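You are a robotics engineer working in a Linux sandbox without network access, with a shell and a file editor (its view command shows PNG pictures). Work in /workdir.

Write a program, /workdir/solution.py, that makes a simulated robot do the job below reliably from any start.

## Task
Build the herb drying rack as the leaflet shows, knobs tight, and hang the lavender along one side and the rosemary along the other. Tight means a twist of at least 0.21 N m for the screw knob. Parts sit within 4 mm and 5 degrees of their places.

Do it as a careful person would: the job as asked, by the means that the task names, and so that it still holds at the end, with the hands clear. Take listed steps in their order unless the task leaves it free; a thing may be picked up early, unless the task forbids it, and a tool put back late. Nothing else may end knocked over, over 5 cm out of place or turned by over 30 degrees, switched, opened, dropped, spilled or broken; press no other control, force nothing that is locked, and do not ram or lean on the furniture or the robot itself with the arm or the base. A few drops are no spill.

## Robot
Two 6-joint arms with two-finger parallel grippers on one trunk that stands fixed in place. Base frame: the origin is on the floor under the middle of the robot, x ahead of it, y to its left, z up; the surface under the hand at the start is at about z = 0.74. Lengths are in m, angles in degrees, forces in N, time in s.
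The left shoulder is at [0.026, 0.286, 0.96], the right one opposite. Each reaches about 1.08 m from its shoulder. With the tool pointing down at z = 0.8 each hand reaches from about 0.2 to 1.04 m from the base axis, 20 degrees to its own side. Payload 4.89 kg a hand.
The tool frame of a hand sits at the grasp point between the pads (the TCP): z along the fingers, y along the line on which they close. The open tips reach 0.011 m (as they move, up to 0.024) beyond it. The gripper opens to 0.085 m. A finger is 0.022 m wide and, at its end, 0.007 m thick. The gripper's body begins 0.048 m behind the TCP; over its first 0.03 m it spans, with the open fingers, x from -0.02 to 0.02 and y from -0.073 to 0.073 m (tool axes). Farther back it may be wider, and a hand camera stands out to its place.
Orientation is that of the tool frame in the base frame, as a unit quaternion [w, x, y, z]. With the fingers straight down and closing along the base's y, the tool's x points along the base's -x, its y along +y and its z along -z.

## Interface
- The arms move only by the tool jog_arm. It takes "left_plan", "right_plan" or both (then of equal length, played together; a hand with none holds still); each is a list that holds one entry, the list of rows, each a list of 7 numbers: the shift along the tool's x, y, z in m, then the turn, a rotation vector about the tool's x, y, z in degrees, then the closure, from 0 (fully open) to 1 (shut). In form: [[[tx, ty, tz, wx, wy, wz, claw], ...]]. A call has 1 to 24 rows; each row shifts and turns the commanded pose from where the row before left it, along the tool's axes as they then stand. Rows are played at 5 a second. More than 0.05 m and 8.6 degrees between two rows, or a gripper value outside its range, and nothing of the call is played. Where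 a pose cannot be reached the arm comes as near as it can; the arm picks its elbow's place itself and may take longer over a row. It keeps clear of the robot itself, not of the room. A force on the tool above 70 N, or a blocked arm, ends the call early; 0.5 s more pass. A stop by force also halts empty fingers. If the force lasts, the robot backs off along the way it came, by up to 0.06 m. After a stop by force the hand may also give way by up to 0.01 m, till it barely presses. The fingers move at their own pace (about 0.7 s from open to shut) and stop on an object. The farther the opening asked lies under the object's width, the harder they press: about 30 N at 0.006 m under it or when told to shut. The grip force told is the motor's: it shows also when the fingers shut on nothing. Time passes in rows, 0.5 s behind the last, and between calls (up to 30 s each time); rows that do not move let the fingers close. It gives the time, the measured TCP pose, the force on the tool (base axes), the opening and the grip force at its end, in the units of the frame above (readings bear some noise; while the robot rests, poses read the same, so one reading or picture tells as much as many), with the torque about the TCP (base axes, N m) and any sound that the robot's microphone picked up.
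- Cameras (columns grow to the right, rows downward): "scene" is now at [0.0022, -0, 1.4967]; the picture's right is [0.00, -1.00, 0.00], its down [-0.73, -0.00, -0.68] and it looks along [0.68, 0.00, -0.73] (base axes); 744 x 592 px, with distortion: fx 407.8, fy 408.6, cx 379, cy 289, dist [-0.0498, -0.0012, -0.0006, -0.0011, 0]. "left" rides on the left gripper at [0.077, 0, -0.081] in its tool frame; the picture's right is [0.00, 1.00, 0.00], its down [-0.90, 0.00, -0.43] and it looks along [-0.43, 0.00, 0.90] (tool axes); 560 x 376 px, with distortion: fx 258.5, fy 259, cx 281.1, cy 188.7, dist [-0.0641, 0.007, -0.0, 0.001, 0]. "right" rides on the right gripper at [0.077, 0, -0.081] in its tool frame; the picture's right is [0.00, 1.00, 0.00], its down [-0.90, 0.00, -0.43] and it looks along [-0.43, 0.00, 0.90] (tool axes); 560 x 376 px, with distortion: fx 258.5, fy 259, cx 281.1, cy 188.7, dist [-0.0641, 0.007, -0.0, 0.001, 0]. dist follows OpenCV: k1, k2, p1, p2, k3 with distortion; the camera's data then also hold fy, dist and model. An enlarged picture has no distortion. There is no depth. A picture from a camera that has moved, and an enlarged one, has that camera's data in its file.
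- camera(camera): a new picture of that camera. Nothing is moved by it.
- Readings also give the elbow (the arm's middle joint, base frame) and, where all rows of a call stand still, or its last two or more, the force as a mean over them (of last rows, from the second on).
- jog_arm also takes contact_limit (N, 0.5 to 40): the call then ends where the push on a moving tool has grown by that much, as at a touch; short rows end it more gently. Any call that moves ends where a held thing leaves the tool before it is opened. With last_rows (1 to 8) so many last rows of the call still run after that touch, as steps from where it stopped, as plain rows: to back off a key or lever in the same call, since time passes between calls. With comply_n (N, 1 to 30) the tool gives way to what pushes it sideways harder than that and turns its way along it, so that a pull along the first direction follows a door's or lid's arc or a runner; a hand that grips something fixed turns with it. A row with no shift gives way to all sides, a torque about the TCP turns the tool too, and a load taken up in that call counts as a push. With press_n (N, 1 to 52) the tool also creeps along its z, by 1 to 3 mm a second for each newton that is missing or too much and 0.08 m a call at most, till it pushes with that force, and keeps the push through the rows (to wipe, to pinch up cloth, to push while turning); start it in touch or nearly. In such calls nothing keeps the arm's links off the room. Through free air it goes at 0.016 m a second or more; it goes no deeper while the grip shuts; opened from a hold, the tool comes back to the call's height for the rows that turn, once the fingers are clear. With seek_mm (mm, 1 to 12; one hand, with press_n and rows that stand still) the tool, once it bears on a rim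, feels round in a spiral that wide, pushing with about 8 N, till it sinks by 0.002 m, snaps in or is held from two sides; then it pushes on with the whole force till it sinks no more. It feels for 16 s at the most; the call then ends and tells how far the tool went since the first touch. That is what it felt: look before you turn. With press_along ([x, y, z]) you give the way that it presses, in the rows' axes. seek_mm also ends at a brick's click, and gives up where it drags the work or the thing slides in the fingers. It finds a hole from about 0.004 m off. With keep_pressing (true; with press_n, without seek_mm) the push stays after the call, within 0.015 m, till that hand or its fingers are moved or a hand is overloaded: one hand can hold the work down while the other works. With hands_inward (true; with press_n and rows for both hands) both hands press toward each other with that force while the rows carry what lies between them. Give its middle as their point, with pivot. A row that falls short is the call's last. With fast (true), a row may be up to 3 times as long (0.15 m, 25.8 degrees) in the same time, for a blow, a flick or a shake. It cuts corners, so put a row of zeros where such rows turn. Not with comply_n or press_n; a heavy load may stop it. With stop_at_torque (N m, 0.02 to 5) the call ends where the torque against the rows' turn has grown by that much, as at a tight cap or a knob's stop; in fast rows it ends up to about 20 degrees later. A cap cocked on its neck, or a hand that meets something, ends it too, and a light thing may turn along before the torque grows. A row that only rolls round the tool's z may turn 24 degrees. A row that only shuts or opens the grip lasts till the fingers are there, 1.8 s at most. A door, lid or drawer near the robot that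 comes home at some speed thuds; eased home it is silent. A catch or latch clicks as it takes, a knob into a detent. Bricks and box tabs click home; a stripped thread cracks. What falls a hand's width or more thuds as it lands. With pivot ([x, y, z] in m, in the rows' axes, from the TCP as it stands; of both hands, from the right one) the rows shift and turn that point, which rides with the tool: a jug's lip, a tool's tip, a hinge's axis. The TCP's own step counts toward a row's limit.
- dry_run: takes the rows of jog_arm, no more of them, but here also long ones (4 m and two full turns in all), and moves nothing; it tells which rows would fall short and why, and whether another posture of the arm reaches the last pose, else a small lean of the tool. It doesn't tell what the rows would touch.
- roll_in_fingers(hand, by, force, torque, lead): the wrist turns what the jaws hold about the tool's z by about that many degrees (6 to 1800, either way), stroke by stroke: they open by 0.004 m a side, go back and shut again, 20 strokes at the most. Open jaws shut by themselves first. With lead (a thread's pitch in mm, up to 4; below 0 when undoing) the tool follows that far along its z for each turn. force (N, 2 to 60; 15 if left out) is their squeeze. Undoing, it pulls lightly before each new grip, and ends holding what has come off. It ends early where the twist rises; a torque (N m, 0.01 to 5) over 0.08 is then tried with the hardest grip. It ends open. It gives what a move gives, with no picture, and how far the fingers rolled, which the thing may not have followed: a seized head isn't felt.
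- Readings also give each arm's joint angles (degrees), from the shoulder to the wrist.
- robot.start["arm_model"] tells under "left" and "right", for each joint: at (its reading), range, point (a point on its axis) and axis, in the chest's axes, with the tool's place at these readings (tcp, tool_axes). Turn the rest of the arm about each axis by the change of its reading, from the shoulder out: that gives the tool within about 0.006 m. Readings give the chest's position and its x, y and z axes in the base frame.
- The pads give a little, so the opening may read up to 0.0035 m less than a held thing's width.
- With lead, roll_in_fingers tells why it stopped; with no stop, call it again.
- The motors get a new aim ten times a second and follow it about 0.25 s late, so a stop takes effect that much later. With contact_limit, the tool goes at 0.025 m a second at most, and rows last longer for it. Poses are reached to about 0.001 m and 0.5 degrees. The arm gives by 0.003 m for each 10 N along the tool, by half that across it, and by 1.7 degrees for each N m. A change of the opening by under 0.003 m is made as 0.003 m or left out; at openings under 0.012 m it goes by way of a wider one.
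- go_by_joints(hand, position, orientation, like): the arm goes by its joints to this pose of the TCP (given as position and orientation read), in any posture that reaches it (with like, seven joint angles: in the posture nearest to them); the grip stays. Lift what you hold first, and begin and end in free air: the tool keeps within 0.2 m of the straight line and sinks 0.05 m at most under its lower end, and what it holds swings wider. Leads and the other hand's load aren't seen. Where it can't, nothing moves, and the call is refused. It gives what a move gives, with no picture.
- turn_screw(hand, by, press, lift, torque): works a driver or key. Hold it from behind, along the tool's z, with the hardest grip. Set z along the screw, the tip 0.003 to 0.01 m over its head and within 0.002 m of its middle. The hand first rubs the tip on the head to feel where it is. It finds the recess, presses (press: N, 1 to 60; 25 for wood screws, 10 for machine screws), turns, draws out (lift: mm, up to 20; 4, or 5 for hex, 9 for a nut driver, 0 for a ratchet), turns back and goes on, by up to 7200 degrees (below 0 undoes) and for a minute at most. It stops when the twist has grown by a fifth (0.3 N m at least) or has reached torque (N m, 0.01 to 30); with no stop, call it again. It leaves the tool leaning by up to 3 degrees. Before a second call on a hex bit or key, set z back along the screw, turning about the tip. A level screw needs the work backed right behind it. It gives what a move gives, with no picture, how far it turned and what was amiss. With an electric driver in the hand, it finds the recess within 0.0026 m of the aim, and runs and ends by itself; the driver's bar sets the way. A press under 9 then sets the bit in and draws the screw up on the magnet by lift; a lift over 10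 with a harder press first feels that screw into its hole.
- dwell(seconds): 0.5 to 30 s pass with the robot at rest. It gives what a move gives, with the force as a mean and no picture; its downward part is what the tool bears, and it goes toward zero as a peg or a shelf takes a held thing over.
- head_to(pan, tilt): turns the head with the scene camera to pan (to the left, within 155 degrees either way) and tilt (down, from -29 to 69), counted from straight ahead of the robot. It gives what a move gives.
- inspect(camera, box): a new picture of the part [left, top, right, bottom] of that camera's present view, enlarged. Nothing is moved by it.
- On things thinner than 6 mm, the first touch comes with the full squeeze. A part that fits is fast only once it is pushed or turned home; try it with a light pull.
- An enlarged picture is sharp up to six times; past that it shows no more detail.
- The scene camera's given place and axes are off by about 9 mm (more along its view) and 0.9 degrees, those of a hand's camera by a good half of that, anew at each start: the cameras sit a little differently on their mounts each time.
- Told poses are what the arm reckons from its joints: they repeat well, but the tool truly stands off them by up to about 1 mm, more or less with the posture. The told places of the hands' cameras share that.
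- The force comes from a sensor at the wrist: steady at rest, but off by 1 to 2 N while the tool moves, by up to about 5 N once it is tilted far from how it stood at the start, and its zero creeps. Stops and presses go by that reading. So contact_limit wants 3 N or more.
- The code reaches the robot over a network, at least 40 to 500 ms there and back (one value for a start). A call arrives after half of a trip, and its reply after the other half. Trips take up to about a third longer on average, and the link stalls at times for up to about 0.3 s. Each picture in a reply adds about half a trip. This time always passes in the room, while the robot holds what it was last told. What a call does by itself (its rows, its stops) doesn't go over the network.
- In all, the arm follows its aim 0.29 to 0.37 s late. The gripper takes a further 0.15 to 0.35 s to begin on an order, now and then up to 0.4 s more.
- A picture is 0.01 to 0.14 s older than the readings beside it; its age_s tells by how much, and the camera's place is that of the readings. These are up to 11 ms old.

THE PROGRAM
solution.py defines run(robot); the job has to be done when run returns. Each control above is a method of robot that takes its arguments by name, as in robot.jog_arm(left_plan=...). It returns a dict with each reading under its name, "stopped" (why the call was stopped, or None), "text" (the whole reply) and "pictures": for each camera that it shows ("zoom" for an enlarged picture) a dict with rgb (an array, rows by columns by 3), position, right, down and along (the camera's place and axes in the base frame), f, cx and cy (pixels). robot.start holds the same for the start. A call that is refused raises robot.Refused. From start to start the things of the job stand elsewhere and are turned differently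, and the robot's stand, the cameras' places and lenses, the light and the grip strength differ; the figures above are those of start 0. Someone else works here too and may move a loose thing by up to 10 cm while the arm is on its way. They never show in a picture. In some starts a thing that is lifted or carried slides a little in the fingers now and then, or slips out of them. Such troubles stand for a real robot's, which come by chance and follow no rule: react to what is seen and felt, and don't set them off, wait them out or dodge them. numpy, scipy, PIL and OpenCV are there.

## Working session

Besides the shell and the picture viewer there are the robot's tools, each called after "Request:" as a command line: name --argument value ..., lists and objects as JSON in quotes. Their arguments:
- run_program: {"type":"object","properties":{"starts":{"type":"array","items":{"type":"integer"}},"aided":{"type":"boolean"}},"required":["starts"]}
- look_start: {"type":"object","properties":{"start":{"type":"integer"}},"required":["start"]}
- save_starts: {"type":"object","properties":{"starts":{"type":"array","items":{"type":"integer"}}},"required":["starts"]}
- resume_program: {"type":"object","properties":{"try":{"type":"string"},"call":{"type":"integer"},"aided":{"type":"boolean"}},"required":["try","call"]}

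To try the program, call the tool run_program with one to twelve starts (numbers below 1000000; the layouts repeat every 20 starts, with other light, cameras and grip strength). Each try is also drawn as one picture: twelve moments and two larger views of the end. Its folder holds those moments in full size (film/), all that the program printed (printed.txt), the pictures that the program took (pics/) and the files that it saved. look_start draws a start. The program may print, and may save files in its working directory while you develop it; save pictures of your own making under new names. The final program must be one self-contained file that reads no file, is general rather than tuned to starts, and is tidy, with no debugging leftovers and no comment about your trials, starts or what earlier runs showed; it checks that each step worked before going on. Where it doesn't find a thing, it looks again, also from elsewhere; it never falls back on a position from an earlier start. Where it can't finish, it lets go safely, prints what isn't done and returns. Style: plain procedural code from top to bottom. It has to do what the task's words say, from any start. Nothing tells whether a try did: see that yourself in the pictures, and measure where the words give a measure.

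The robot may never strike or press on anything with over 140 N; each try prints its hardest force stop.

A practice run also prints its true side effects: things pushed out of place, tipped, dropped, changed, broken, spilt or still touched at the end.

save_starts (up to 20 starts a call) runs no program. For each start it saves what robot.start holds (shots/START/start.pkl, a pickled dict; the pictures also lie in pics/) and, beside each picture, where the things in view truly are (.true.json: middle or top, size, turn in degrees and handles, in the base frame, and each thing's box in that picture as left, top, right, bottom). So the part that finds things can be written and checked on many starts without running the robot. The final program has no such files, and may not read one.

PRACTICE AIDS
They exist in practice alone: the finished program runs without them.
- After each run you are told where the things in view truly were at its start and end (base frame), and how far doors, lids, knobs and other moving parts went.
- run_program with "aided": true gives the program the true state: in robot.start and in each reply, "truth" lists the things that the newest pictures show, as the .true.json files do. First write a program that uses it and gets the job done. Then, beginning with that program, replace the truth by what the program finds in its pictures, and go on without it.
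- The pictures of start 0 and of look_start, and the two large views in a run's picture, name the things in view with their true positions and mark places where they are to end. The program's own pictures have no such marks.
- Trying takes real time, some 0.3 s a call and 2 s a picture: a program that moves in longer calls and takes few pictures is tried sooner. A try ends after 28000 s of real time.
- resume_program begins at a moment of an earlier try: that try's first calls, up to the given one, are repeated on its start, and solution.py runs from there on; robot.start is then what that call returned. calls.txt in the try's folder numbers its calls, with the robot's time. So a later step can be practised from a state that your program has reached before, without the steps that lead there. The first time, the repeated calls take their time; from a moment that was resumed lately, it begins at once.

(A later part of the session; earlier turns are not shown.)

```bash
cd /workdir; ls; ls runs | tail -30; wc -l src/*.py; cat mk.sh; cat src/a_head.py src/b_motion.py
```

```text
__pycache__
dev
mk.sh
mont.py
pics
runs
shots
solution.py
src
start0
sub.py
tab.py
007_start21
007_start26
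007_start38
008_start26
008_start38
009_start16
009_start38
010_start21
010_start3
010_start38
011_start41
011_start42
011_start43
011_start44
011_start45
011_start46
011_start47
011_start48
014_start41
014_start42
014_start43
014_start44
014_start46
014_start47
014_start48
014_start49
014_start50
014_start51
014_start52
014_start53
   66 src/a_head.py
  212 src/b_motion.py
  320 src/c_vision.py
  123 src/d_finding.py
  683 src/e_steps.py
   14 src/x_exp.py
   41 src/z_debug.py
 1459 total
#!/bin/bash
# mk.sh [extra]: debug build
cd /workdir/src; cat a_head.py b_motion.py c_vision.py d_finding.py e_steps.py z_debug.py $1 > ../solution.py; python3 -m py_compile ../solution.py
"""Builds the herb drying rack and hangs the herbs on it.

The left hand builds the rack.  The right hand lifts each bunch by the lower end of its collar, and the left hand
takes it over by the upper end and hangs it.  Parts are found by their colour, then measured by fitting their edges.
Lengths are in m and angles in degrees.  Heights of parts count from the part's own top unless a name says otherwise.
"""
import cv2
import numpy as np
from scipy.optimize import least_squares
from scipy.spatial.transform import Rotation

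# The robot.
HANDS = ("left", "right")
OPEN = 0.085
UP = np.array([0.0, 0.0, 1.0])
SHOULDERS = {"left": np.array([0.06, 0.42, 0.96]), "right": np.array([0.06, -0.42, 0.96])}
WRIST, WRIST_REACH, RACK_REACH = 0.24, 0.905, 0.85
CAMERA_PLACE = np.array([0.077, 0.0, -0.0812])
CAMERA_AXES = np.array([[0.0, 1.0, 0.0], [-0.90226, 0.0, -0.4312], [-0.4312, 0.0, 0.90226]])
MOUNT_SPREADS = [0.004, 0.004, 0.004, 0.4, 0.4, 0.4]
# Balls that cover the gripper's body, the wrist and the camera: x, y, z in the tool's frame, and the radius.
HAND_BALLS = [(0, -0.036, -0.06, 0.028), (0, 0.036, -0.06, 0.028), (0, 0, -0.1, 0.043), (0, 0, -0.15, 0.045),
              (0, 0, -0.2, 0.055), (0, 0, -0.25, 0.07), (0.045, 0, -0.11, 0.035), (0.085, 0, -0.1, 0.035)]

# The table's rough height and the stretch of it that is searched, and the parts.
TABLE, TABLE_LOW, TABLE_HIGH = 0.74, (0.3, -0.65), (1.05, 0.8)
TRAY_FLOOR, LEAFLET_BEHIND_TRAY, LEAFLET_HEIGHT = 0.004, 0.06, 0.27
BASE_SIZE = (0.310, 0.120, 0.030)
RECESS_AT, RECESS_DEPTH = 0.055, 0.004
SOCKET_AT, SOCKET_DEPTH = 0.126, 0.0235
DISH_SIZE = (0.100, 0.058, 0.018)
POST_SIDE, POST_LENGTH, STUD_LENGTH = 0.022, 0.186, 0.0235
RAIL_SIZE = (0.284, 0.058, 0.012)
SLOTS_AT, POCKET_AT, POCKET_DEPTH = (-0.0615, -0.0135, 0.0345, 0.0825), 0.016, 0.003
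KNOB_HEIGHT, KNOB_TORQUE = 0.021, 0.3
COLLAR_RADIUS, COLLAR_LENGTH, NECK_RADIUS, BUNCH_LENGTH = 0.0099, 0.018, 0.0043, 0.143
GENTLE_GRIP = 0.015
HERBS = ("lavender", "rosemary")

# For each kind of part: the middle and the half sizes of its box, and how wide it is between the fingers.
EXTENTS = {"base": ((0, 0, -0.015), (0.155, 0.06, 0.015)), "dish": ((0, 0, -0.009), (0.05, 0.029, 0.009)),
           "post": ((0, 0, -0.081), (0.011, 0.011, 0.105)), "rail": ((0, 0, -0.006), (0.142, 0.029, 0.006)),
           "knob": ((0, 0, -0.0105), (0.014, 0.014, 0.0105)),
           **{herb: ((0, 0, -0.072), (0.016, 0.016, 0.072)) for herb in HERBS}}
WIDTHS = {"dish": 0.058, "post": 0.022, "rail": 0.058, "knob": 0.0275, "lavender": 0.0194, "rosemary": 0.0194}
# How far the left hand's finger tips reach down each part.
DEPTHS = {"dish": 0.012, "post": 0.035, "rail": 0.0095, "knob": 0.0165, "lavender": 0.0095, "rosemary": 0.0095}

# Colours as hue, width of hue, least strength and least brightness; the cell size of views from above.
COLOURS = {"brown": (-38, 22, 0.12, 25), "wood": (-65, 16, 0.22, 45), "green": (-125, 34, 0.12, 0),
           "purple": (72, 28, 0.2, 0), "blue": (133, 30, 0.12, 0)}
CELL = 0.0025
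# The least colour score with which a part counts as seen from close by.
LEAST_SCORES = {"base": 0.1, "dish": 0.26, "post": 0.2, "rail": 0.1, "knob": 0.36, "lavender": 0.26, "rosemary": 0.26}

# What is known while the program runs: the robot, its last reply, each hand's aim, the cameras' errors, the parts.
S = {}


class Trouble(Exception):
    """A step did not work out this time."""


class Missing(Exception):
    """A step cannot be done."""


# ---------------------------------------------------------------------------------------------------------- geometry
# A pose is a pair: a place and a matrix of axes.

def turn(vector):
    """The rotation by a rotation vector."""
    return cv2.Rodrigues(np.radians(np.asarray(vector, float)))[0]


def turn_between(a, b):
    """The rotation vector, in the axes a, that turns them into the axes b."""
    return Rotation.from_matrix(a.T @ b).as_rotvec(degrees=True)


def flat(x, y, z, yaw):
    return np.array([x, y, z]), turn([0, 0, yaw])


def down(yaw):
    """Tool axes with the fingers down; at yaw 0 they close along y and the camera is on the robot's side."""
    return turn([0, 0, yaw]) @ np.diag([-1.0, 1.0, -1.0])


def yaw_of(axes):
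    return np.degrees(np.arctan2(-axes[0, 1], axes[1, 1]))


def lean_of(axes):
    return np.degrees(np.arccos(min(1.0, abs(axes[2, 2]))))


def fold(angle, period, middle=0.0):
    return (angle - middle + period / 2) % period - period / 2 + middle


def at(pose, points):
    """Points given in a pose's own frame, seen from outside."""
    return np.asarray(points, float) @ pose[1].T + pose[0]


def within(pose, points):
    return (np.asarray(points, float) - pose[0]) @ pose[1]


def chain(a, b):
    return at(a, b[0]), a[1] @ b[1]


def inverse(pose):
    return -pose[0] @ pose[1], pose[1].T


def nudged(pose, change):
    """The pose shifted along and turned about its own axes."""
    return chain(pose, (change[:3], turn(change[3:6])))


def corners(middle, half):
    return np.asarray(middle) + np.array([[a, b, c] for a in (-1, 1) for b in (-1, 1) for c in (-1, 1)]) * half


def gap(a, b):
    """The level distance between two places."""
    return float(np.hypot(a[0] - b[0], a[1] - b[1]))


# ------------------------------------------------------------------------------------------------------------ motion

def told_tool(hand):
    w, x, y, z = S["reply"][hand + "_orientation"]
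    return np.array(S["reply"][hand + "_position"]), Rotation.from_quat([x, y, z, w]).as_matrix()


def tool(hand):
    """The tool's pose, made to agree with the pose of its camera in the newest picture."""
    place, axes = told_tool(hand)
    shift, twist = S["bias"][hand]
    return place + shift, twist @ axes


def opening(hand):
    return S["reply"][hand + "_grip_width"]


def tip_reach(width):
    """How far the finger tips reach beyond the tool's point at this opening."""
    return np.sqrt(0.0568 ** 2 - (width / 2 - 0.0055) ** 2) - 0.0324


def tilt_and_yaw(axes):
    """A tool's axes as a tilt about a level axis and a yaw that lies inside the wrist's range."""
    pivot = np.cross(-UP, axes[:, 2])
    tilt = pivot / max(np.linalg.norm(pivot), 1e-9) * np.degrees(np.arccos(np.clip(-axes[2, 2], -1, 1)))
    return np.r_[tilt[:2], fold(yaw_of(turn(-tilt) @ axes), 360, -20)]


def rows_through(hand, poses, step):
    """Rows from the hand's aim through the poses."""
    rows, (place, axes) = [], S["aim"][hand]
    for goal in poses:
        first, last = np.r_[place, tilt_and_yaw(axes)], np.r_[goal[0], tilt_and_yaw(goal[1])]
        way = last - first
        count = np.ceil(max(np.linalg.norm(way[:3]) / step, np.linalg.norm(way[3:]) / min(7.0, 400 * step), 1))
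        for x, y, z, tilt_x, tilt_y, yaw in np.linspace(first, last, int(count) + 1)[1:]:
            new = np.array([x, y, z]), turn([tilt_x, tilt_y, 0]) @ down(yaw)
            rows.append([*((new[0] - place) @ axes), *turn_between(axes, new[1])])
            place, axes = new
    return rows


def play(plans, **options):
    """Plays rows of six numbers for one hand or both.  Tells whether they ran to their end."""
    count = max(len(rows) for rows in plans.values())
    for first in range(0, count, 24):
        part = {hand: (rows + [[0.0] * 6] * count)[first:min(count, first + 24)] for hand, rows in plans.items()}
        S["reply"] = S["robot"].jog_arm(**options, **{
            hand + "_plan": [[[float(v) for v in row] + [S["claw"][hand]] for row in rows]]
            for hand, rows in part.items()})
        for hand, rows in part.items():
            aim = S["aim"][hand]
            for row in rows:
                aim = nudged(aim, np.array(row))
            error = np.r_[within(aim, tool(hand)[0]), turn_between(aim[1], tool(hand)[1])]
            lost = S["reply"]["stopped"] or "press_n" in options
            S["aim"][hand] = tool(hand) if lost else nudged(aim, 0.25 * error * (np.abs(rows).max() > 0))
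            log_move(hand, options)  #DBG
        if S["reply"]["stopped"]:
            return False
    return True


def set_opening(hand, width):
    S["claw"][hand] = float(np.clip(1 - width / OPEN, 0, 1))


def move(hand, *poses, width=None, step=0.045):
    """Goes through the poses in free air."""
    if width is not None:
        set_opening(hand, width)
    if not play({hand: rows_through(hand, poses, step) + [[0.0] * 6]}):
        raise Trouble(f"the {hand} hand was stopped: {S['reply']['stopped']}")
    if np.linalg.norm(tool(hand)[0] - poses[-1][0]) > 0.006:
        raise Trouble(f"the {hand} hand fell short of its goal")


def feel(hand, *poses, limit=4.0, step=0.005):
    """Goes slowly through the poses.  Tells whether it met something on the way."""
    return not play({hand: rows_through(hand, poses, step)}, contact_limit=limit)


def grip(hand, width):
    set_opening(hand, width)
    play({hand: [[0.0] * 6]})
    return opening(hand)


def raised(pose, by):
    return pose[0] + by * UP, pose[1]


def drawn_back(pose, by):
    return pose[0] - by * pose[1][:, 2], pose[1]


def at_height(pose, z):
    return np.array([pose[0][0], pose[0][1], z]), pose[1]


def reachable(hand, pose):
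    return np.linalg.norm(pose[0] - WRIST * pose[1][:, 2] - SHOULDERS[hand]) < WRIST_REACH


def leaned(hand, pose):
    """The pose, leaned outward as far as the arm needs in order to reach it."""
    out = (pose[0] - SHOULDERS[hand]) * [1, 1, 0]
    for angle in range(40):
        axes = turn(angle * np.cross(out, UP) / np.linalg.norm(out)) @ pose[1]
        if reachable(hand, (pose[0], axes)):
            return pose[0], axes
    raise Trouble(f"a place is out of the {hand} arm's reach")


def clearance(pose, width):
    """How far a hand at this pose stays from the leaflet, from the rack and from the space under the rack."""
    balls = np.array(HAND_BALLS + [(0, s * (width / 2 + out), z, radius) for s in (-1, 1) for out, z, radius in (
        (0.002, tip_reach(width) - 0.011, 0.01), (0.012, -0.025, 0.016))])
    places, (tray, half) = at(pose, balls[:, :3]), S["tray"]
    room = [np.maximum(half[0] + LEAFLET_BEHIND_TRAY - within(tray, places)[:, 0],
                       places[:, 2] - S["table"] - LEAFLET_HEIGHT)]
    for kind, part in [(kind, part) for (kind, _), part in S["placed"].items()] + [("base", S["base"])] * bool(S["base"]):
        middle, half = EXTENTS[kind]
        local = within(part, places) - middle
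        room.append(np.linalg.norm(np.maximum(np.c_[np.abs(local[:, :2]), local[:, 2]] - half, 0), axis=1))
    return (np.array(room) - balls[:, 3]).min()


def travel(hand, goal, height, width=None):
    """Goes up, across at no less than the height over the table, and down to the goal."""
    z = S["table"] + height
    poses = [at_height(pose, z) for pose in (S["aim"][hand], goal) if pose[0][2] < z - 0.002]
    move(hand, *[leaned(hand, pose) for pose in poses + [goal]], width=width)


def park(*hands):
    """Takes the hands up and aside, out of the scene camera's view."""
    plans = {}
    for hand in hands:
        goal = np.array([0.4, 0.5 * np.sign(SHOULDERS[hand][1]), S["table"] + 0.41]), down(0)
        start = at_height(S["aim"][hand], max(S["aim"][hand][0][2], S["table"] + 0.3))
        plans[hand] = rows_through(hand, [leaned(hand, start), goal], 0.045) + [[0.0] * 6]
    play(plans)
```

```bash
cd /workdir; cat src/c_vision.py
```

```text
# ---------------------------------------------------------------------------------------------------------- pictures

def pose_of(shot):
    u, _, vt = np.linalg.svd(np.array([shot["right"], shot["down"], shot["along"]]).T)
    return np.array(shot["position"]), u @ vt


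def look(camera, points=None):
    """An undistorted picture, enlarged so that it just shows the points."""
    lens = S["lens"][camera]
    height, width = lens["rgb"].shape[:2]
    box = np.array([0, 0, width, height])
    if points is not None:
        told = S["scene"] if camera == "scene" else chain(tool(camera), (CAMERA_PLACE, CAMERA_AXES.T))
        seen = within(nudged(told, S["error"][camera]), np.reshape(points, (-1, 3)))
        xy = np.clip(seen[:, :2] / np.maximum(seen[:, 2:], 0.02), -1.3, 1.3)
        uv = xy * (1 + lens["dist"][0] * (xy ** 2).sum(1, keepdims=True)) * lens["f"] + [lens["cx"], lens["cy"]]
        size = box[2:] * np.clip(((np.ptp(uv, axis=0) + 8) / box[2:]).max(), 1 / 6, 1)
        corner = np.clip((uv.min(0) + uv.max(0) - size) / 2, 0, box[2:] - size)
        box = np.r_[corner, corner + size]
    reply = S["robot"].inspect(camera=camera, box=[int(round(v)) for v in box])
    log_truth(reply)  #DBG
    shot = reply["pictures"]["zoom"]
    pic = {"camera": camera, "told": pose_of(shot), "rgb": shot["rgb"], "f": shot["f"],
           "middle": np.array([shot["cx"], shot["cy"]])}
    pic["pose"] = nudged(pic["told"], S["error"][camera])
    if camera == "scene":
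        S["scene"] = pic["told"]
    else:
        pic["tool"] = chain(pic["told"], inverse((CAMERA_PLACE, CAMERA_AXES.T)))
        pic["opening"] = opening(camera)
        place, axes = told_tool(camera)
        S["bias"][camera] = pic["tool"][0] - place, pic["tool"][1] @ axes.T
    log_pic(pic)  #DBG
    return pic


def project(pic, points, pose=None):
    seen = within(pose or pic["pose"], points)
    return seen[..., :2] / np.maximum(seen[..., 2:], 1e-3) * pic["f"] + pic["middle"]


def sample(image, uv):
    uv = uv.astype(np.float32)
    return cv2.remap(image, uv[..., 0], uv[..., 1], cv2.INTER_LINEAR, borderMode=cv2.BORDER_REPLICATE)


def covered(pic, bodies):
    """A mask of what lies behind these bodies, each given by points that span it."""
    mask = np.zeros(pic["rgb"].shape[:2], np.uint8)
    for points in bodies:
        cv2.fillConvexPoly(mask, cv2.convexHull(project(pic, points).clip(-5000, 5000).astype(np.int32)), 1)
    return cv2.dilate(mask, np.ones((5, 5)))


def in_view(pic, points, past_fingers=True):
    """Which of the points lie in the picture and are not hidden by the camera's own gripper or by what it holds."""
    uv = project(pic, points)
    seen = ((uv > 3) & (uv < np.array(pic["rgb"].shape[1::-1]) - 4)).all(-1)
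    if "held" in pic:
        seen &= sample(pic["held"], uv[None])[0] == 0
    if "tool" in pic and past_fingers:
        eye, local = within(pic["tool"], pic["pose"][0]), within(pic["tool"], points)
        half, tip = pic["opening"] / 2, tip_reach(pic["opening"])
        for x in (0.018, 0.011, 0.0, -0.011):
            share = (eye[0] - x) / np.maximum(eye[0] - local[..., 0], 1e-6)
            y = np.abs(eye[1] + share * (local[..., 1] - eye[1])) - half
            back = tip - eye[2] - share * (local[..., 2] - eye[2])
            finger = (x < 0.012) & (back > -0.001) & (y > 0.0005) & (y < 0.009 + 0.4 * back)
            linkage = (back > 0.033) & (y > -0.002 - 0.5 * (back - 0.033)) & (y < 0.06)
            seen &= ~((share < 1) & (finger | linkage))
    return seen


# ------------------------------------------------------------------------------------------------------ edge fitting
# An outline is an array of short strokes, each a pair of points on an edge of the part.

def line(a, b, count, trim=0.1):
    a, b = np.array(a, float), np.array(b, float)
    points = a + (b - a) * np.linspace(trim, 1 - trim, count)[:, None]
    return np.stack([points, points + (b - a) / np.linalg.norm(b - a) * 1e-4], 1)


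def ring(middle, radius, count, first=0.0, last=360.0):
    angles = np.radians(first + (last - first) * (np.arange(count)[:, None] + 0.5) / count + [0, 0.5])
    return middle + radius * np.stack([np.cos(angles), np.sin(angles), 0 * angles], -1)


def frame(middle, half_x, half_y, count_x, count_y, trim=0.1):
    ends = middle + np.array([[-1, -1, 0], [1, -1, 0], [1, 1, 0], [-1, 1, 0], [-1, -1, 0]]) * [half_x, half_y, 0]
    return np.concatenate([line(ends[k], ends[k + 1], (count_x, count_y)[k % 2], trim) for k in range(4)])


def flanks(eye, radius, top, bottom, count):
    """The two lines where an upright cylinder turns out of sight."""
    away = np.arctan2(eye[1], eye[0])
    spread = np.arccos(min(1.0, radius / max(np.hypot(eye[0], eye[1]), 1e-6)))
    feet = [radius * np.array([np.cos(away + s * spread), np.sin(away + s * spread), 0]) for s in (-1, 1)]
    return np.concatenate([line(foot + top * UP, foot + bottom * UP, count) for foot in feet])


def edges_near(pic, strokes, normals, reach):
    """The offsets, in pixels along each stroke's normal, and the strengths of the likeliest edges near it."""
    if "smooth" not in pic:
        pic["smooth"] = cv2.GaussianBlur(12 * np.sqrt(pic["rgb"].astype(np.float32) + 4), (0, 0), 0.9)
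    steps = np.arange(-np.ceil(reach) - 1.5, np.ceil(reach) + 1.6, 0.5)
    across = strokes[:, :1] + normals[:, None] * steps[:, None]
    along = normals[:, None, ::-1] * [1, -1]
    profile = np.mean([sample(pic["smooth"], across + k * along) for k in (-3, -1, 1, 3)], 0)
    slope = np.linalg.norm(profile[:, 2:] - profile[:, :-2], axis=2)
    a, b, c = slope[:, :-2], slope[:, 1:-1], slope[:, 2:]
    strength = ((b > a) & (b >= c) & (b > 1.6)) * b / (b + 5)
    offset = steps[2:-2] + np.clip(0.25 * (a - c) / np.minimum(a - 2 * b + c, -1e-6), -0.5, 0.5)
    likeliest = np.argsort(-strength * np.exp(-(steps[2:-2] / reach) ** 2), axis=1)[:, :10]
    return np.take_along_axis(offset, likeliest, 1), np.take_along_axis(strength, likeliest, 1)


def matches(offsets, strengths, shifts, width=1.0):
    """How well each stroke, once it is shifted, matches each of the edges near it."""
    return strengths / (1 + ((offsets - shifts[..., None]) / (1.5 * width)) ** 2) ** 2


def best_of_many(offsets, strengths, slopes, gain):
    """Scatters guesses widely, then ever more narrowly around the best of them.  Gives the very best."""
    dice, count = np.random.default_rng(0), slopes.shape[1]
    guesses = np.r_[np.zeros((1, count)), 1.3 * dice.normal(size=(1500, count))]
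    offsets, strengths = offsets.astype(np.float32), strengths.astype(np.float32)
    for width in (3.0, 2.2, 1.6, 1.2, 1.0):
        match = matches(offsets, strengths, (guesses @ slopes.T).astype(np.float32), width).max(2)
        best = guesses[np.argsort(0.5 * (guesses ** 2).sum(1) - gain * match.sum(1))[:40]]
        scatter = np.linalg.cholesky(np.linalg.inv(slopes.T @ slopes / len(slopes) / width ** 2 + np.eye(count)))
        guesses = np.r_[best, np.repeat(best, 14, 0) + 0.7 * dice.normal(size=(560, count)) @ scatter.T]
    return best[0]


def fit_edges(pics, model, spreads, past_fingers=True):
    """Finds the numbers, each expected within its spread of zero, that lay a model's outlines on the pictures' edges.

    model(numbers) gives for each picture the outline and the camera's pose.  Gives the numbers, the share of the
    visible strokes that lie on an edge, and a merit by which fits of the same model can be compared.
    """
    spreads, numbers = np.array(spreads, float), np.zeros(len(spreads))
    for wide in (True, False, False):
        found, models = [], [model((numbers + step) * spreads) for step in np.r_[[0 * numbers], np.eye(len(numbers)) / 50]]
        for pic, shapes in zip(pics, zip(*models)):
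            (outline, pose), (uv, *moved) = shapes[0], [project(pic, *shape) for shape in shapes]
            normals = (uv[:, 1] - uv[:, 0])[:, ::-1] * [-1, 1]
            normals /= np.linalg.norm(normals, axis=1, keepdims=True) + 1e-12
            slopes = 50 * ((np.array(moved) - uv)[:, :, 0] * normals).sum(2).T
            noise = 0.4 + 0.00015 * pic["f"] / np.median(np.linalg.norm(outline[:, 0] - pose[0], axis=1))
            reach = np.clip(3 * np.percentile(np.linalg.norm(slopes, axis=1), 90) * wide, 2 + 4 * noise, 90)
            offsets, strengths = edges_near(pic, uv, normals, reach)
            seen = in_view({**pic, "pose": pose}, outline[:, 0], past_fingers)
            found.append((offsets / noise, strengths * seen[:, None], slopes / noise, seen))
        offsets, strengths, slopes, seen = (np.concatenate(part) for part in zip(*found))
        gain, rows = min(1.0, 40 / max(seen.sum(), 1)), np.arange(len(seen))
        change = best_of_many(offsets, strengths, slopes, 1.5 * gain) if wide else 0 * numbers
        for _ in range(4):
            match = matches(offsets, strengths, slopes @ change)
            nearest = rows, match.argmax(1)
            weighted = slopes.T * 1.5 * gain * match[nearest]
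            change = np.linalg.solve(weighted @ slopes + np.eye(len(numbers)), weighted @ offsets[nearest] - numbers)
        numbers = numbers + change
    on_edge = ((np.abs(offsets - (slopes @ change)[:, None]) < 1.6) & (strengths > 0)).any(1)
    merit = (match[nearest].sum() - 0.15 * seen.sum()) * min(1.0, 40 / len(seen)) * 1.5 - 0.5 * numbers @ numbers
    log_fit(pics, [project(pic, *shape) for pic, shape in zip(pics, model(numbers * spreads))], on_edge, seen)  #DBG
    return numbers * spreads, on_edge.sum() / max(seen.sum(), 12), merit


def fit_part(pics, outline, starts, spreads):
    """The pose of a part that fits the pictures best, sought near each of the starts, and the share on its edges.

    outline(eye) is the part's outline as seen from a place in its own frame.
    """
    def fit(pose, spreads):
        shapes = [outline(within(pose, pic["pose"][0])) for pic in pics]
        change, support, merit = fit_edges(
            pics, lambda v: [(at(nudged(pose, v), shape), pic["pose"]) for shape, pic in zip(shapes, pics)], spreads)
        return nudged(pose, change), support, merit

    fits = [fit(start, spreads) for start in starts]
    part, support, merit = max([fits[0][:2] + (fits[0][2] + 1,)] + fits[1:], key=lambda fit: fit[2])
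    log_job(pics, outline, starts, spreads, part, support, merit)  #DBG
    return part, support


def around(pose, *steps):
    """The pose nudged by all combinations of the steps, given for each of its six freedoms; the least nudge first."""
    changes = np.stack(np.meshgrid(*steps, *[[0]] * (6 - len(steps))), -1).reshape(-1, 6)
    order = np.linalg.norm(changes * [1, 1, 1, 0.001, 0.001, 0.001], axis=1).argsort()
    return [nudged(pose, change) for change in changes[order]]


def lying(shift, spin):
    """Spreads for a part that rests flat at a known height."""
    return [shift, shift, 0.0003, 0.05, 0.05, spin]


# ---------------------------------------------------------------------------------------------- outlines of the parts

def pad_outline(width):
    half, tip, strokes = width / 2, tip_reach(width), []
    slant = np.array([0.066, tip + 0.081]) / np.hypot(0.066, tip + 0.081)
    crest_x, crest_z = 0.006 + 0.005 * slant[1], tip - 0.005 + 0.005 * slant[0]
    for inner, rubber, outer in np.outer((-1, 1), half + np.array([0, 0.0015, 0.0065])):
        strokes += [line((-0.006, inner, tip), (0.006, inner, tip), 10),
                    line((-0.011, inner, tip - 0.005), (-0.011, inner, tip - 0.022), 10),
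                    line((0.011, outer, tip - 0.005), (0.011, outer, tip - 0.0375), 10),
                    line((0.011, rubber, tip - 0.005), (0.011, rubber, tip - 0.0375), 8),
                    line((crest_x, inner, crest_z), (crest_x, outer, crest_z), 8, 0.2),
                    line((0.011, rubber, tip - 0.0375), (0.011, outer, tip - 0.0375), 5, 0.2)]
    return np.concatenate(strokes)


def box_outline(eye, size, top, foot, rounding, counts):
    """For each side of a box its foot where the side faces the eye, and else its top."""
    half, strokes = np.array(size) / 2, []
    for axis, side in ((0, -1), (0, 1), (1, -1), (1, 1)):
        out, along = side * np.eye(3)[axis], np.eye(3)[1 - axis] * (half[1 - axis] - rounding)
        middle = out * half[axis] + UP * (foot if eye @ out - half[axis] > 0.02 * eye[2] else top)
        strokes.append(line(middle - along, middle + along, counts[axis], 0.03))
    return np.concatenate(strokes)


def base_outline(eye):
    """The sides, and the sockets and recesses that are still empty."""
    strokes = [box_outline(eye, BASE_SIZE, 0.0, -BASE_SIZE[2], 0.002, (16, 24))]
    for side in (-1, 1):
        if ("post", side) not in S["placed"]:
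            strokes.append(frame((side * SOCKET_AT, 0, 0), 0.0113, 0.0113, 5, 5, 0.15))
        if ("dish", side) not in S["placed"]:
            strokes.append(frame((side * RECESS_AT, 0, 0), 0.0513, 0.0303, 8, 5))
    return np.concatenate(strokes)


def dish_outline(eye):
    return box_outline(eye, DISH_SIZE, -0.0004, 0.004 - DISH_SIZE[2], 0.007, (12, 16))


def post_outline(eye):
    """The top and the two long edges that bound the shaft; the origin is the middle of the wooden top."""
    half = POST_SIDE / 2
    feet = np.array([[-1, -1, 0], [1, -1, 0], [1, 1, 0], [-1, 1, 0]]) * (half - 0.0002)
    bearing = fold(np.degrees(np.arctan2(feet[:, 1] - eye[1], feet[:, 0] - eye[0])), 360,
                   np.degrees(np.arctan2(-eye[1], -eye[0])))
    strokes = [frame((0, 0, -0.0003), half - 0.0002, half - 0.0002, 6, 6, 0.15), stud_outline(eye)]
    if np.hypot(eye[0], eye[1]) > 0.03:
        strokes += [line(foot, foot - 0.15 * UP, 12, 0.03) for foot in feet[[bearing.argmin(), bearing.argmax()]]]
    return np.concatenate(strokes)


def stud_outline(eye):
    """The tip, and the flanks down to where the rail begins; the origin is that of the post."""
    away = np.degrees(np.arctan2(eye[1], eye[0]))
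    return np.concatenate([ring(STUD_LENGTH * UP, 0.002, 6, away + 135, away + 225),
                           ring(STUD_LENGTH * UP, 0.002, 4, away - 60, away + 60),
                           flanks(eye, 0.003, STUD_LENGTH - 0.001, RAIL_SIZE[2] + 0.001, 6)])


def held_post_outline(eye):
    """The whole post, with the lower edge of the face that is turned to the eye."""
    half = POST_SIDE / 2
    out = np.array([np.sign(eye[0]), 0, 0])
    foot = half * out - (POST_LENGTH - 0.0012) * UP
    return np.concatenate([post_outline(eye), line(foot - [0, 0.008, 0], foot + [0, 0.008, 0], 12)])


def rail_outline(eye):
    length, half = RAIL_SIZE[0] / 2, RAIL_SIZE[1] / 2
    strokes = []
    for s in (-1, 1):
        stops = sorted([-length, length] + [s * x + t for x in SLOTS_AT for t in (-0.006, 0.006)])
        strokes += [line((s * length, -half, 0), (s * length, half, 0), 8), ring((s * SOCKET_AT, 0, 0), 0.00375, 12)]
        strokes += [line((a, s * half, 0), (b, s * half, 0), 6) for a, b in zip(stops[::2], stops[1::2])]
        for x in s * np.array(SLOTS_AT):
            strokes += [line((x - 0.011, s * 0.005, 0), (x + 0.011, s * 0.005, 0), 4, 0.15),
                        line((x - 0.006, s * 0.0096, -POCKET_DEPTH), (x + 0.006, s * 0.0096, -POCKET_DEPTH), 2, 0.3)]
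            for t in (-1, 1):
                strokes += [line((x + t * 0.011, s * 0.005, 0), (x + t * 0.011, s * 0.027, 0), 3, 0.2),
                            line((x + t * 0.006, s * 0.0096, -POCKET_DEPTH),
                                 (x + t * 0.006, s * 0.027, -POCKET_DEPTH), 3, 0.2)]
    return np.concatenate(strokes)


def rail_end_outline(side):
    """An outline of just one end of the rail, with the hole for the stud."""
    def outline(eye):
        ends = frame((side * (RAIL_SIZE[0] / 2 - 0.022), 0, 0), 0.022, RAIL_SIZE[1] / 2, 12, 12, 0.04)
        return np.concatenate([ends[side * ends[:, 0, 0] > RAIL_SIZE[0] / 2 - 0.043],
                               ring((side * SOCKET_AT, 0, 0), 0.00375, 8)])
    return outline


def knob_outline(eye):
    """The edge of the top, and those stretches of the belly and of the foot that face the eye."""
    away, slant = np.degrees(np.arctan2(eye[1], eye[0])), max(np.hypot(eye[0], eye[1]) / abs(eye[2]), 0.1)
    belly, foot = np.degrees(np.arccos([-0.1 / slant, 0.1 / slant]))
    return np.concatenate([ring(-0.0017 * UP, 0.0127, 24), ring(-0.006 * UP, 0.0136, 16, away - belly, away + belly),
                           ring(-0.017 * UP, 0.0132, int(foot / 6), away - foot, away + foot)])


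def collar_outline(eye):
    """The collar's upper half; the origin is the middle of the collar's end, and the herbs lie along -z."""
    away = np.degrees(np.arctan2(eye[1], eye[0]))
    strokes = [ring(0 * UP, COLLAR_RADIUS, 12, away - 75, away + 75)]
    if eye[2] > 0:
        strokes.append(ring(0 * UP, COLLAR_RADIUS, 16, away + 90, away + 270))
    if np.hypot(eye[0], eye[1]) > 0.03:
        strokes.append(flanks(eye, COLLAR_RADIUS, 0, -COLLAR_LENGTH * 0.6, 6))
    return np.concatenate(strokes)


def bunch_outline(eye):
    """The collar and the neck."""
    away, end = np.degrees(np.arctan2(eye[1], eye[0])), -COLLAR_LENGTH
    strokes = [collar_outline(eye), ring(end * UP, COLLAR_RADIUS - 0.0003, 12, away - 75, away + 75),
               flanks(eye, NECK_RADIUS, end - 0.014, end - 0.03, 8)]
    if eye[2] < end:
        strokes += [ring(end * UP, COLLAR_RADIUS - 0.0003, 5, away + a, away + a + 45) for a in (100, 215)]
    return np.concatenate(strokes)
```

```bash
cd /workdir; cat src/d_finding.py
```

```text
# ---------------------------------------------------------------------------------------------------- finding by colour

def chroma(rgb):
    """Each pixel's tint as a complex number: how much redder, and how much bluer, than green it is."""
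    logs = np.log(cv2.GaussianBlur(rgb.astype(np.float32), (0, 0), 0.8) + 6)
    return logs[..., 0] - logs[..., 1] + 1j * (logs[..., 2] - logs[..., 1])


def grey_point(shot):
    """The tint that the grey table top has in one of the first pictures."""
    pic = {"pose": pose_of(shot), "rgb": shot["rgb"], "f": shot["f"], "middle": np.array([shot["cx"], shot["cy"]])}
    grid = plan_grid((0.45, TABLE_LOW[1]), TABLE_HIGH)[::3, ::3].reshape(-1, 2)
    points = np.c_[grid, np.full(len(grid), TABLE)]
    column, row = project(pic, points[in_view(pic, points)]).astype(int).T
    light = shot["rgb"].max(2)[row, column]
    tint = chroma(shot["rgb"])[row, column][light >= np.median(light)]
    grey = np.median(tint.real) + 1j * np.median(tint.imag)
    for radius in (0.2, 0.12, 0.08):
        grey = tint[np.abs(tint - grey) < radius].mean()
    return grey


def colour_map(pic, name):
    """How well each pixel matches a colour, from 0 to 1."""
    if name not in pic:
        tint, light = chroma(pic["rgb"]) - S["grey"][pic["camera"]], pic["rgb"].max(2).astype(float)
        if name == "pale":
            match = np.clip((0.22 - np.abs(tint)) / 0.08, 0, 1) * np.clip((light - 40) / 20, 0, 1)
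        else:
            hue, width, least, darkest = COLOURS[name]
            match = np.clip(2 - 2 * np.abs(fold(np.angle(tint, deg=True) - hue, 360)) / width, 0, 1)
            match *= np.clip((np.abs(tint) - least) / 0.08, 0, 1) * np.clip((light - darkest) / 15, 0, 1)
        pic[name] = match.astype(np.float32)
    return pic[name]


def plan_grid(low, high):
    return np.stack(np.meshgrid(*(np.arange(a, b, CELL) for a, b in zip(low[:2], high[:2])), indexing="ij"), -1)


def plan_view(pic, colour, grid, z):
    """The colour as seen from straight above, for what lies at the height z.

    What is out of view, or hidden by parts that are in their places, counts a half.
    """
    points = np.dstack([grid, np.full(grid.shape[:2], z)])
    blur = 0.4 * CELL * pic["f"] / max(pic["pose"][0][2] - z, 0.05)
    if colour == "edge":
        logs = cv2.GaussianBlur(np.log(pic["rgb"].max(2).astype(np.float32) + 10), (0, 0), blur + 0.6)
        slope = np.hypot(*np.gradient(sample(logs, project(pic, points))))
        view = np.clip(cv2.dilate(slope, np.ones((3, 3))) / 0.02 - 1, 0, 1)
    else:
        view = sample(cv2.GaussianBlur(colour_map(pic, colour), (0, 0), blur), project(pic, points))
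    rack = covered(pic, [at(pose, corners(*EXTENTS[kind])) for (kind, _), pose in S["placed"].items()])
    return np.where(in_view(pic, points) & (sample(rack, project(pic, points)) == 0), view, 0.5).astype(np.float32)


def patch(half_x, half_y, x=0.0, y=0.0):
    cells = plan_grid((-half_x, -half_y), (half_x, half_y)).reshape(-1, 2)
    return cells - cells.mean(0) + [x, y]


def sides(half_x, half_y, width):
    """Four strips around a rectangle."""
    return [strip for s in (-1, 1) for strip in (patch(half_x, width / 2, 0, s * (half_y + width / 2)),
                                                 patch(width / 2, half_y, s * (half_x + width / 2), 0))]


def pattern(kind):
    """A part's looks as layers of (colour, height over its support, whether it is there, points), and yaws to try."""
    if kind in ("base", "rail"):
        colour, (x, y, z) = ("brown", np.array(BASE_SIZE) / 2) if kind == "base" else ("wood", np.array(RAIL_SIZE) / 2)
        return ([(colour, z, True, patch(x / 2, y, s * x / 2)) for s in (-1, 1)]
                + [(colour, z, False, strip) for strip in sides(x + z / 2, y + z / 2, 0.012)]), range(0, 180, 4)
    if kind == "dish":
        return ([("pale", 0.012, True, patch(0.046, 0.025))]
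                + [("pale", 0.012, False, strip) for strip in sides(0.053, 0.033, 0.007)]), range(0, 180, 6)
    if kind == "dish on grey":
        return ([("pale", 0.012, True, patch(0.046, 0.025))]
                + [("edge", 0.016, True, strip) for strip in sides(0.048, 0.027, 0.003)]
                + [("edge", 0.012, False, np.concatenate(sides(0.066, 0.045, 0.007)))]), range(0, 180, 6)
    if kind == "knob":
        return ([("brown", 0.012, True, patch(0.008, 0.008)), ("wood", 0.012, False, patch(0.016, 0.016))]
                + [("brown", 0.012, False, strip) for strip in sides(0.019, 0.019, 0.007)]), [0]
    if kind == "post":
        return ([("wood", z, True, patch(0.008, 0.008)) for z in (0.01, 0.07, 0.13, 0.183)]
                + [("wood", z, False, np.concatenate(sides(h, h, 0.007))) for z, h in ((0, 0.02), (0.186, 0.014))]), [0]
    head, other = ("purple", "green") if kind == "lavender" else ("green", "purple")
    return ([("wood", 0.01, True, patch(0.008, 0.003, 0.009, s * 0.005)) for s in (-1, 1)]
            + [("wood", 0.01, False, patch(0.004, 0.008, -0.008)), ("green", 0.01, False, patch(0.005, 0.003, -0.011)),
               ("pale", 0.011, False, patch(0.008, 0.002, 0.03)), ("pale", 0.012, False, patch(0.03, 0.003, 0.07)),
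               ("wood", 0.01, False, np.concatenate([patch(0.012, 0.003, 0.034, s * 0.01) for s in (-1, 1)])),
               (head, 0.014, True, patch(0.014, 0.008, 0.112)),
               (other, 0.014, False, patch(0.014, 0.008, 0.112))]), range(0, 360, 4)


def search(pic, kind, low, high, floor):
    """The places between low and high where the picture shows such a part, as (score, x, y, yaw), the best first."""
    layers, yaws = pattern(kind)
    size = int(max(np.linalg.norm(points, axis=1).max() for *_, points in layers) / CELL) + 2
    grid = plan_grid(np.array(low[:2]) - size * CELL, np.array(high[:2]) + size * CELL)
    views = {(colour, z): plan_view(pic, colour, grid, floor + z) for colour, z, *_ in layers}
    best, best_yaw = np.zeros(grid.shape[:2]), np.zeros(grid.shape[:2])
    for yaw in yaws:
        score = 1.0
        for colour, z, there, points in layers:
            cells = np.rint(points @ turn([0, 0, yaw])[:2, :2].T / CELL).astype(int)
            first = np.minimum(cells.min(0), 0)
            kernel = np.zeros(np.maximum(cells.max(0), 0) - first + 1, np.float32)
            np.add.at(kernel, tuple((cells - first).T), 1 / len(points))
            share = cv2.filter2D(views[colour, z], -1, kernel, anchor=(int(-first[1]), int(-first[0])))
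            score = score * (share if there else 1 - share)
        best_yaw[score > best] = yaw
        best = np.maximum(best, score)
    best, best_yaw, grid = (a[size:-size, size:-size] for a in (best, best_yaw, grid))
    found, apart = [], {"base": 0.1, "rail": 0.1, "dish": 0.05, "dish on grey": 0.05, "post": 0.05}.get(kind, 0.024)
    while best.max() > 0.1 and len(found) < 10:
        cell = np.unravel_index(best.argmax(), best.shape)
        found.append((best[cell], *grid[cell], best_yaw[cell]))
        best[np.linalg.norm(grid - grid[cell], axis=2) < apart] = 0
    return found
```

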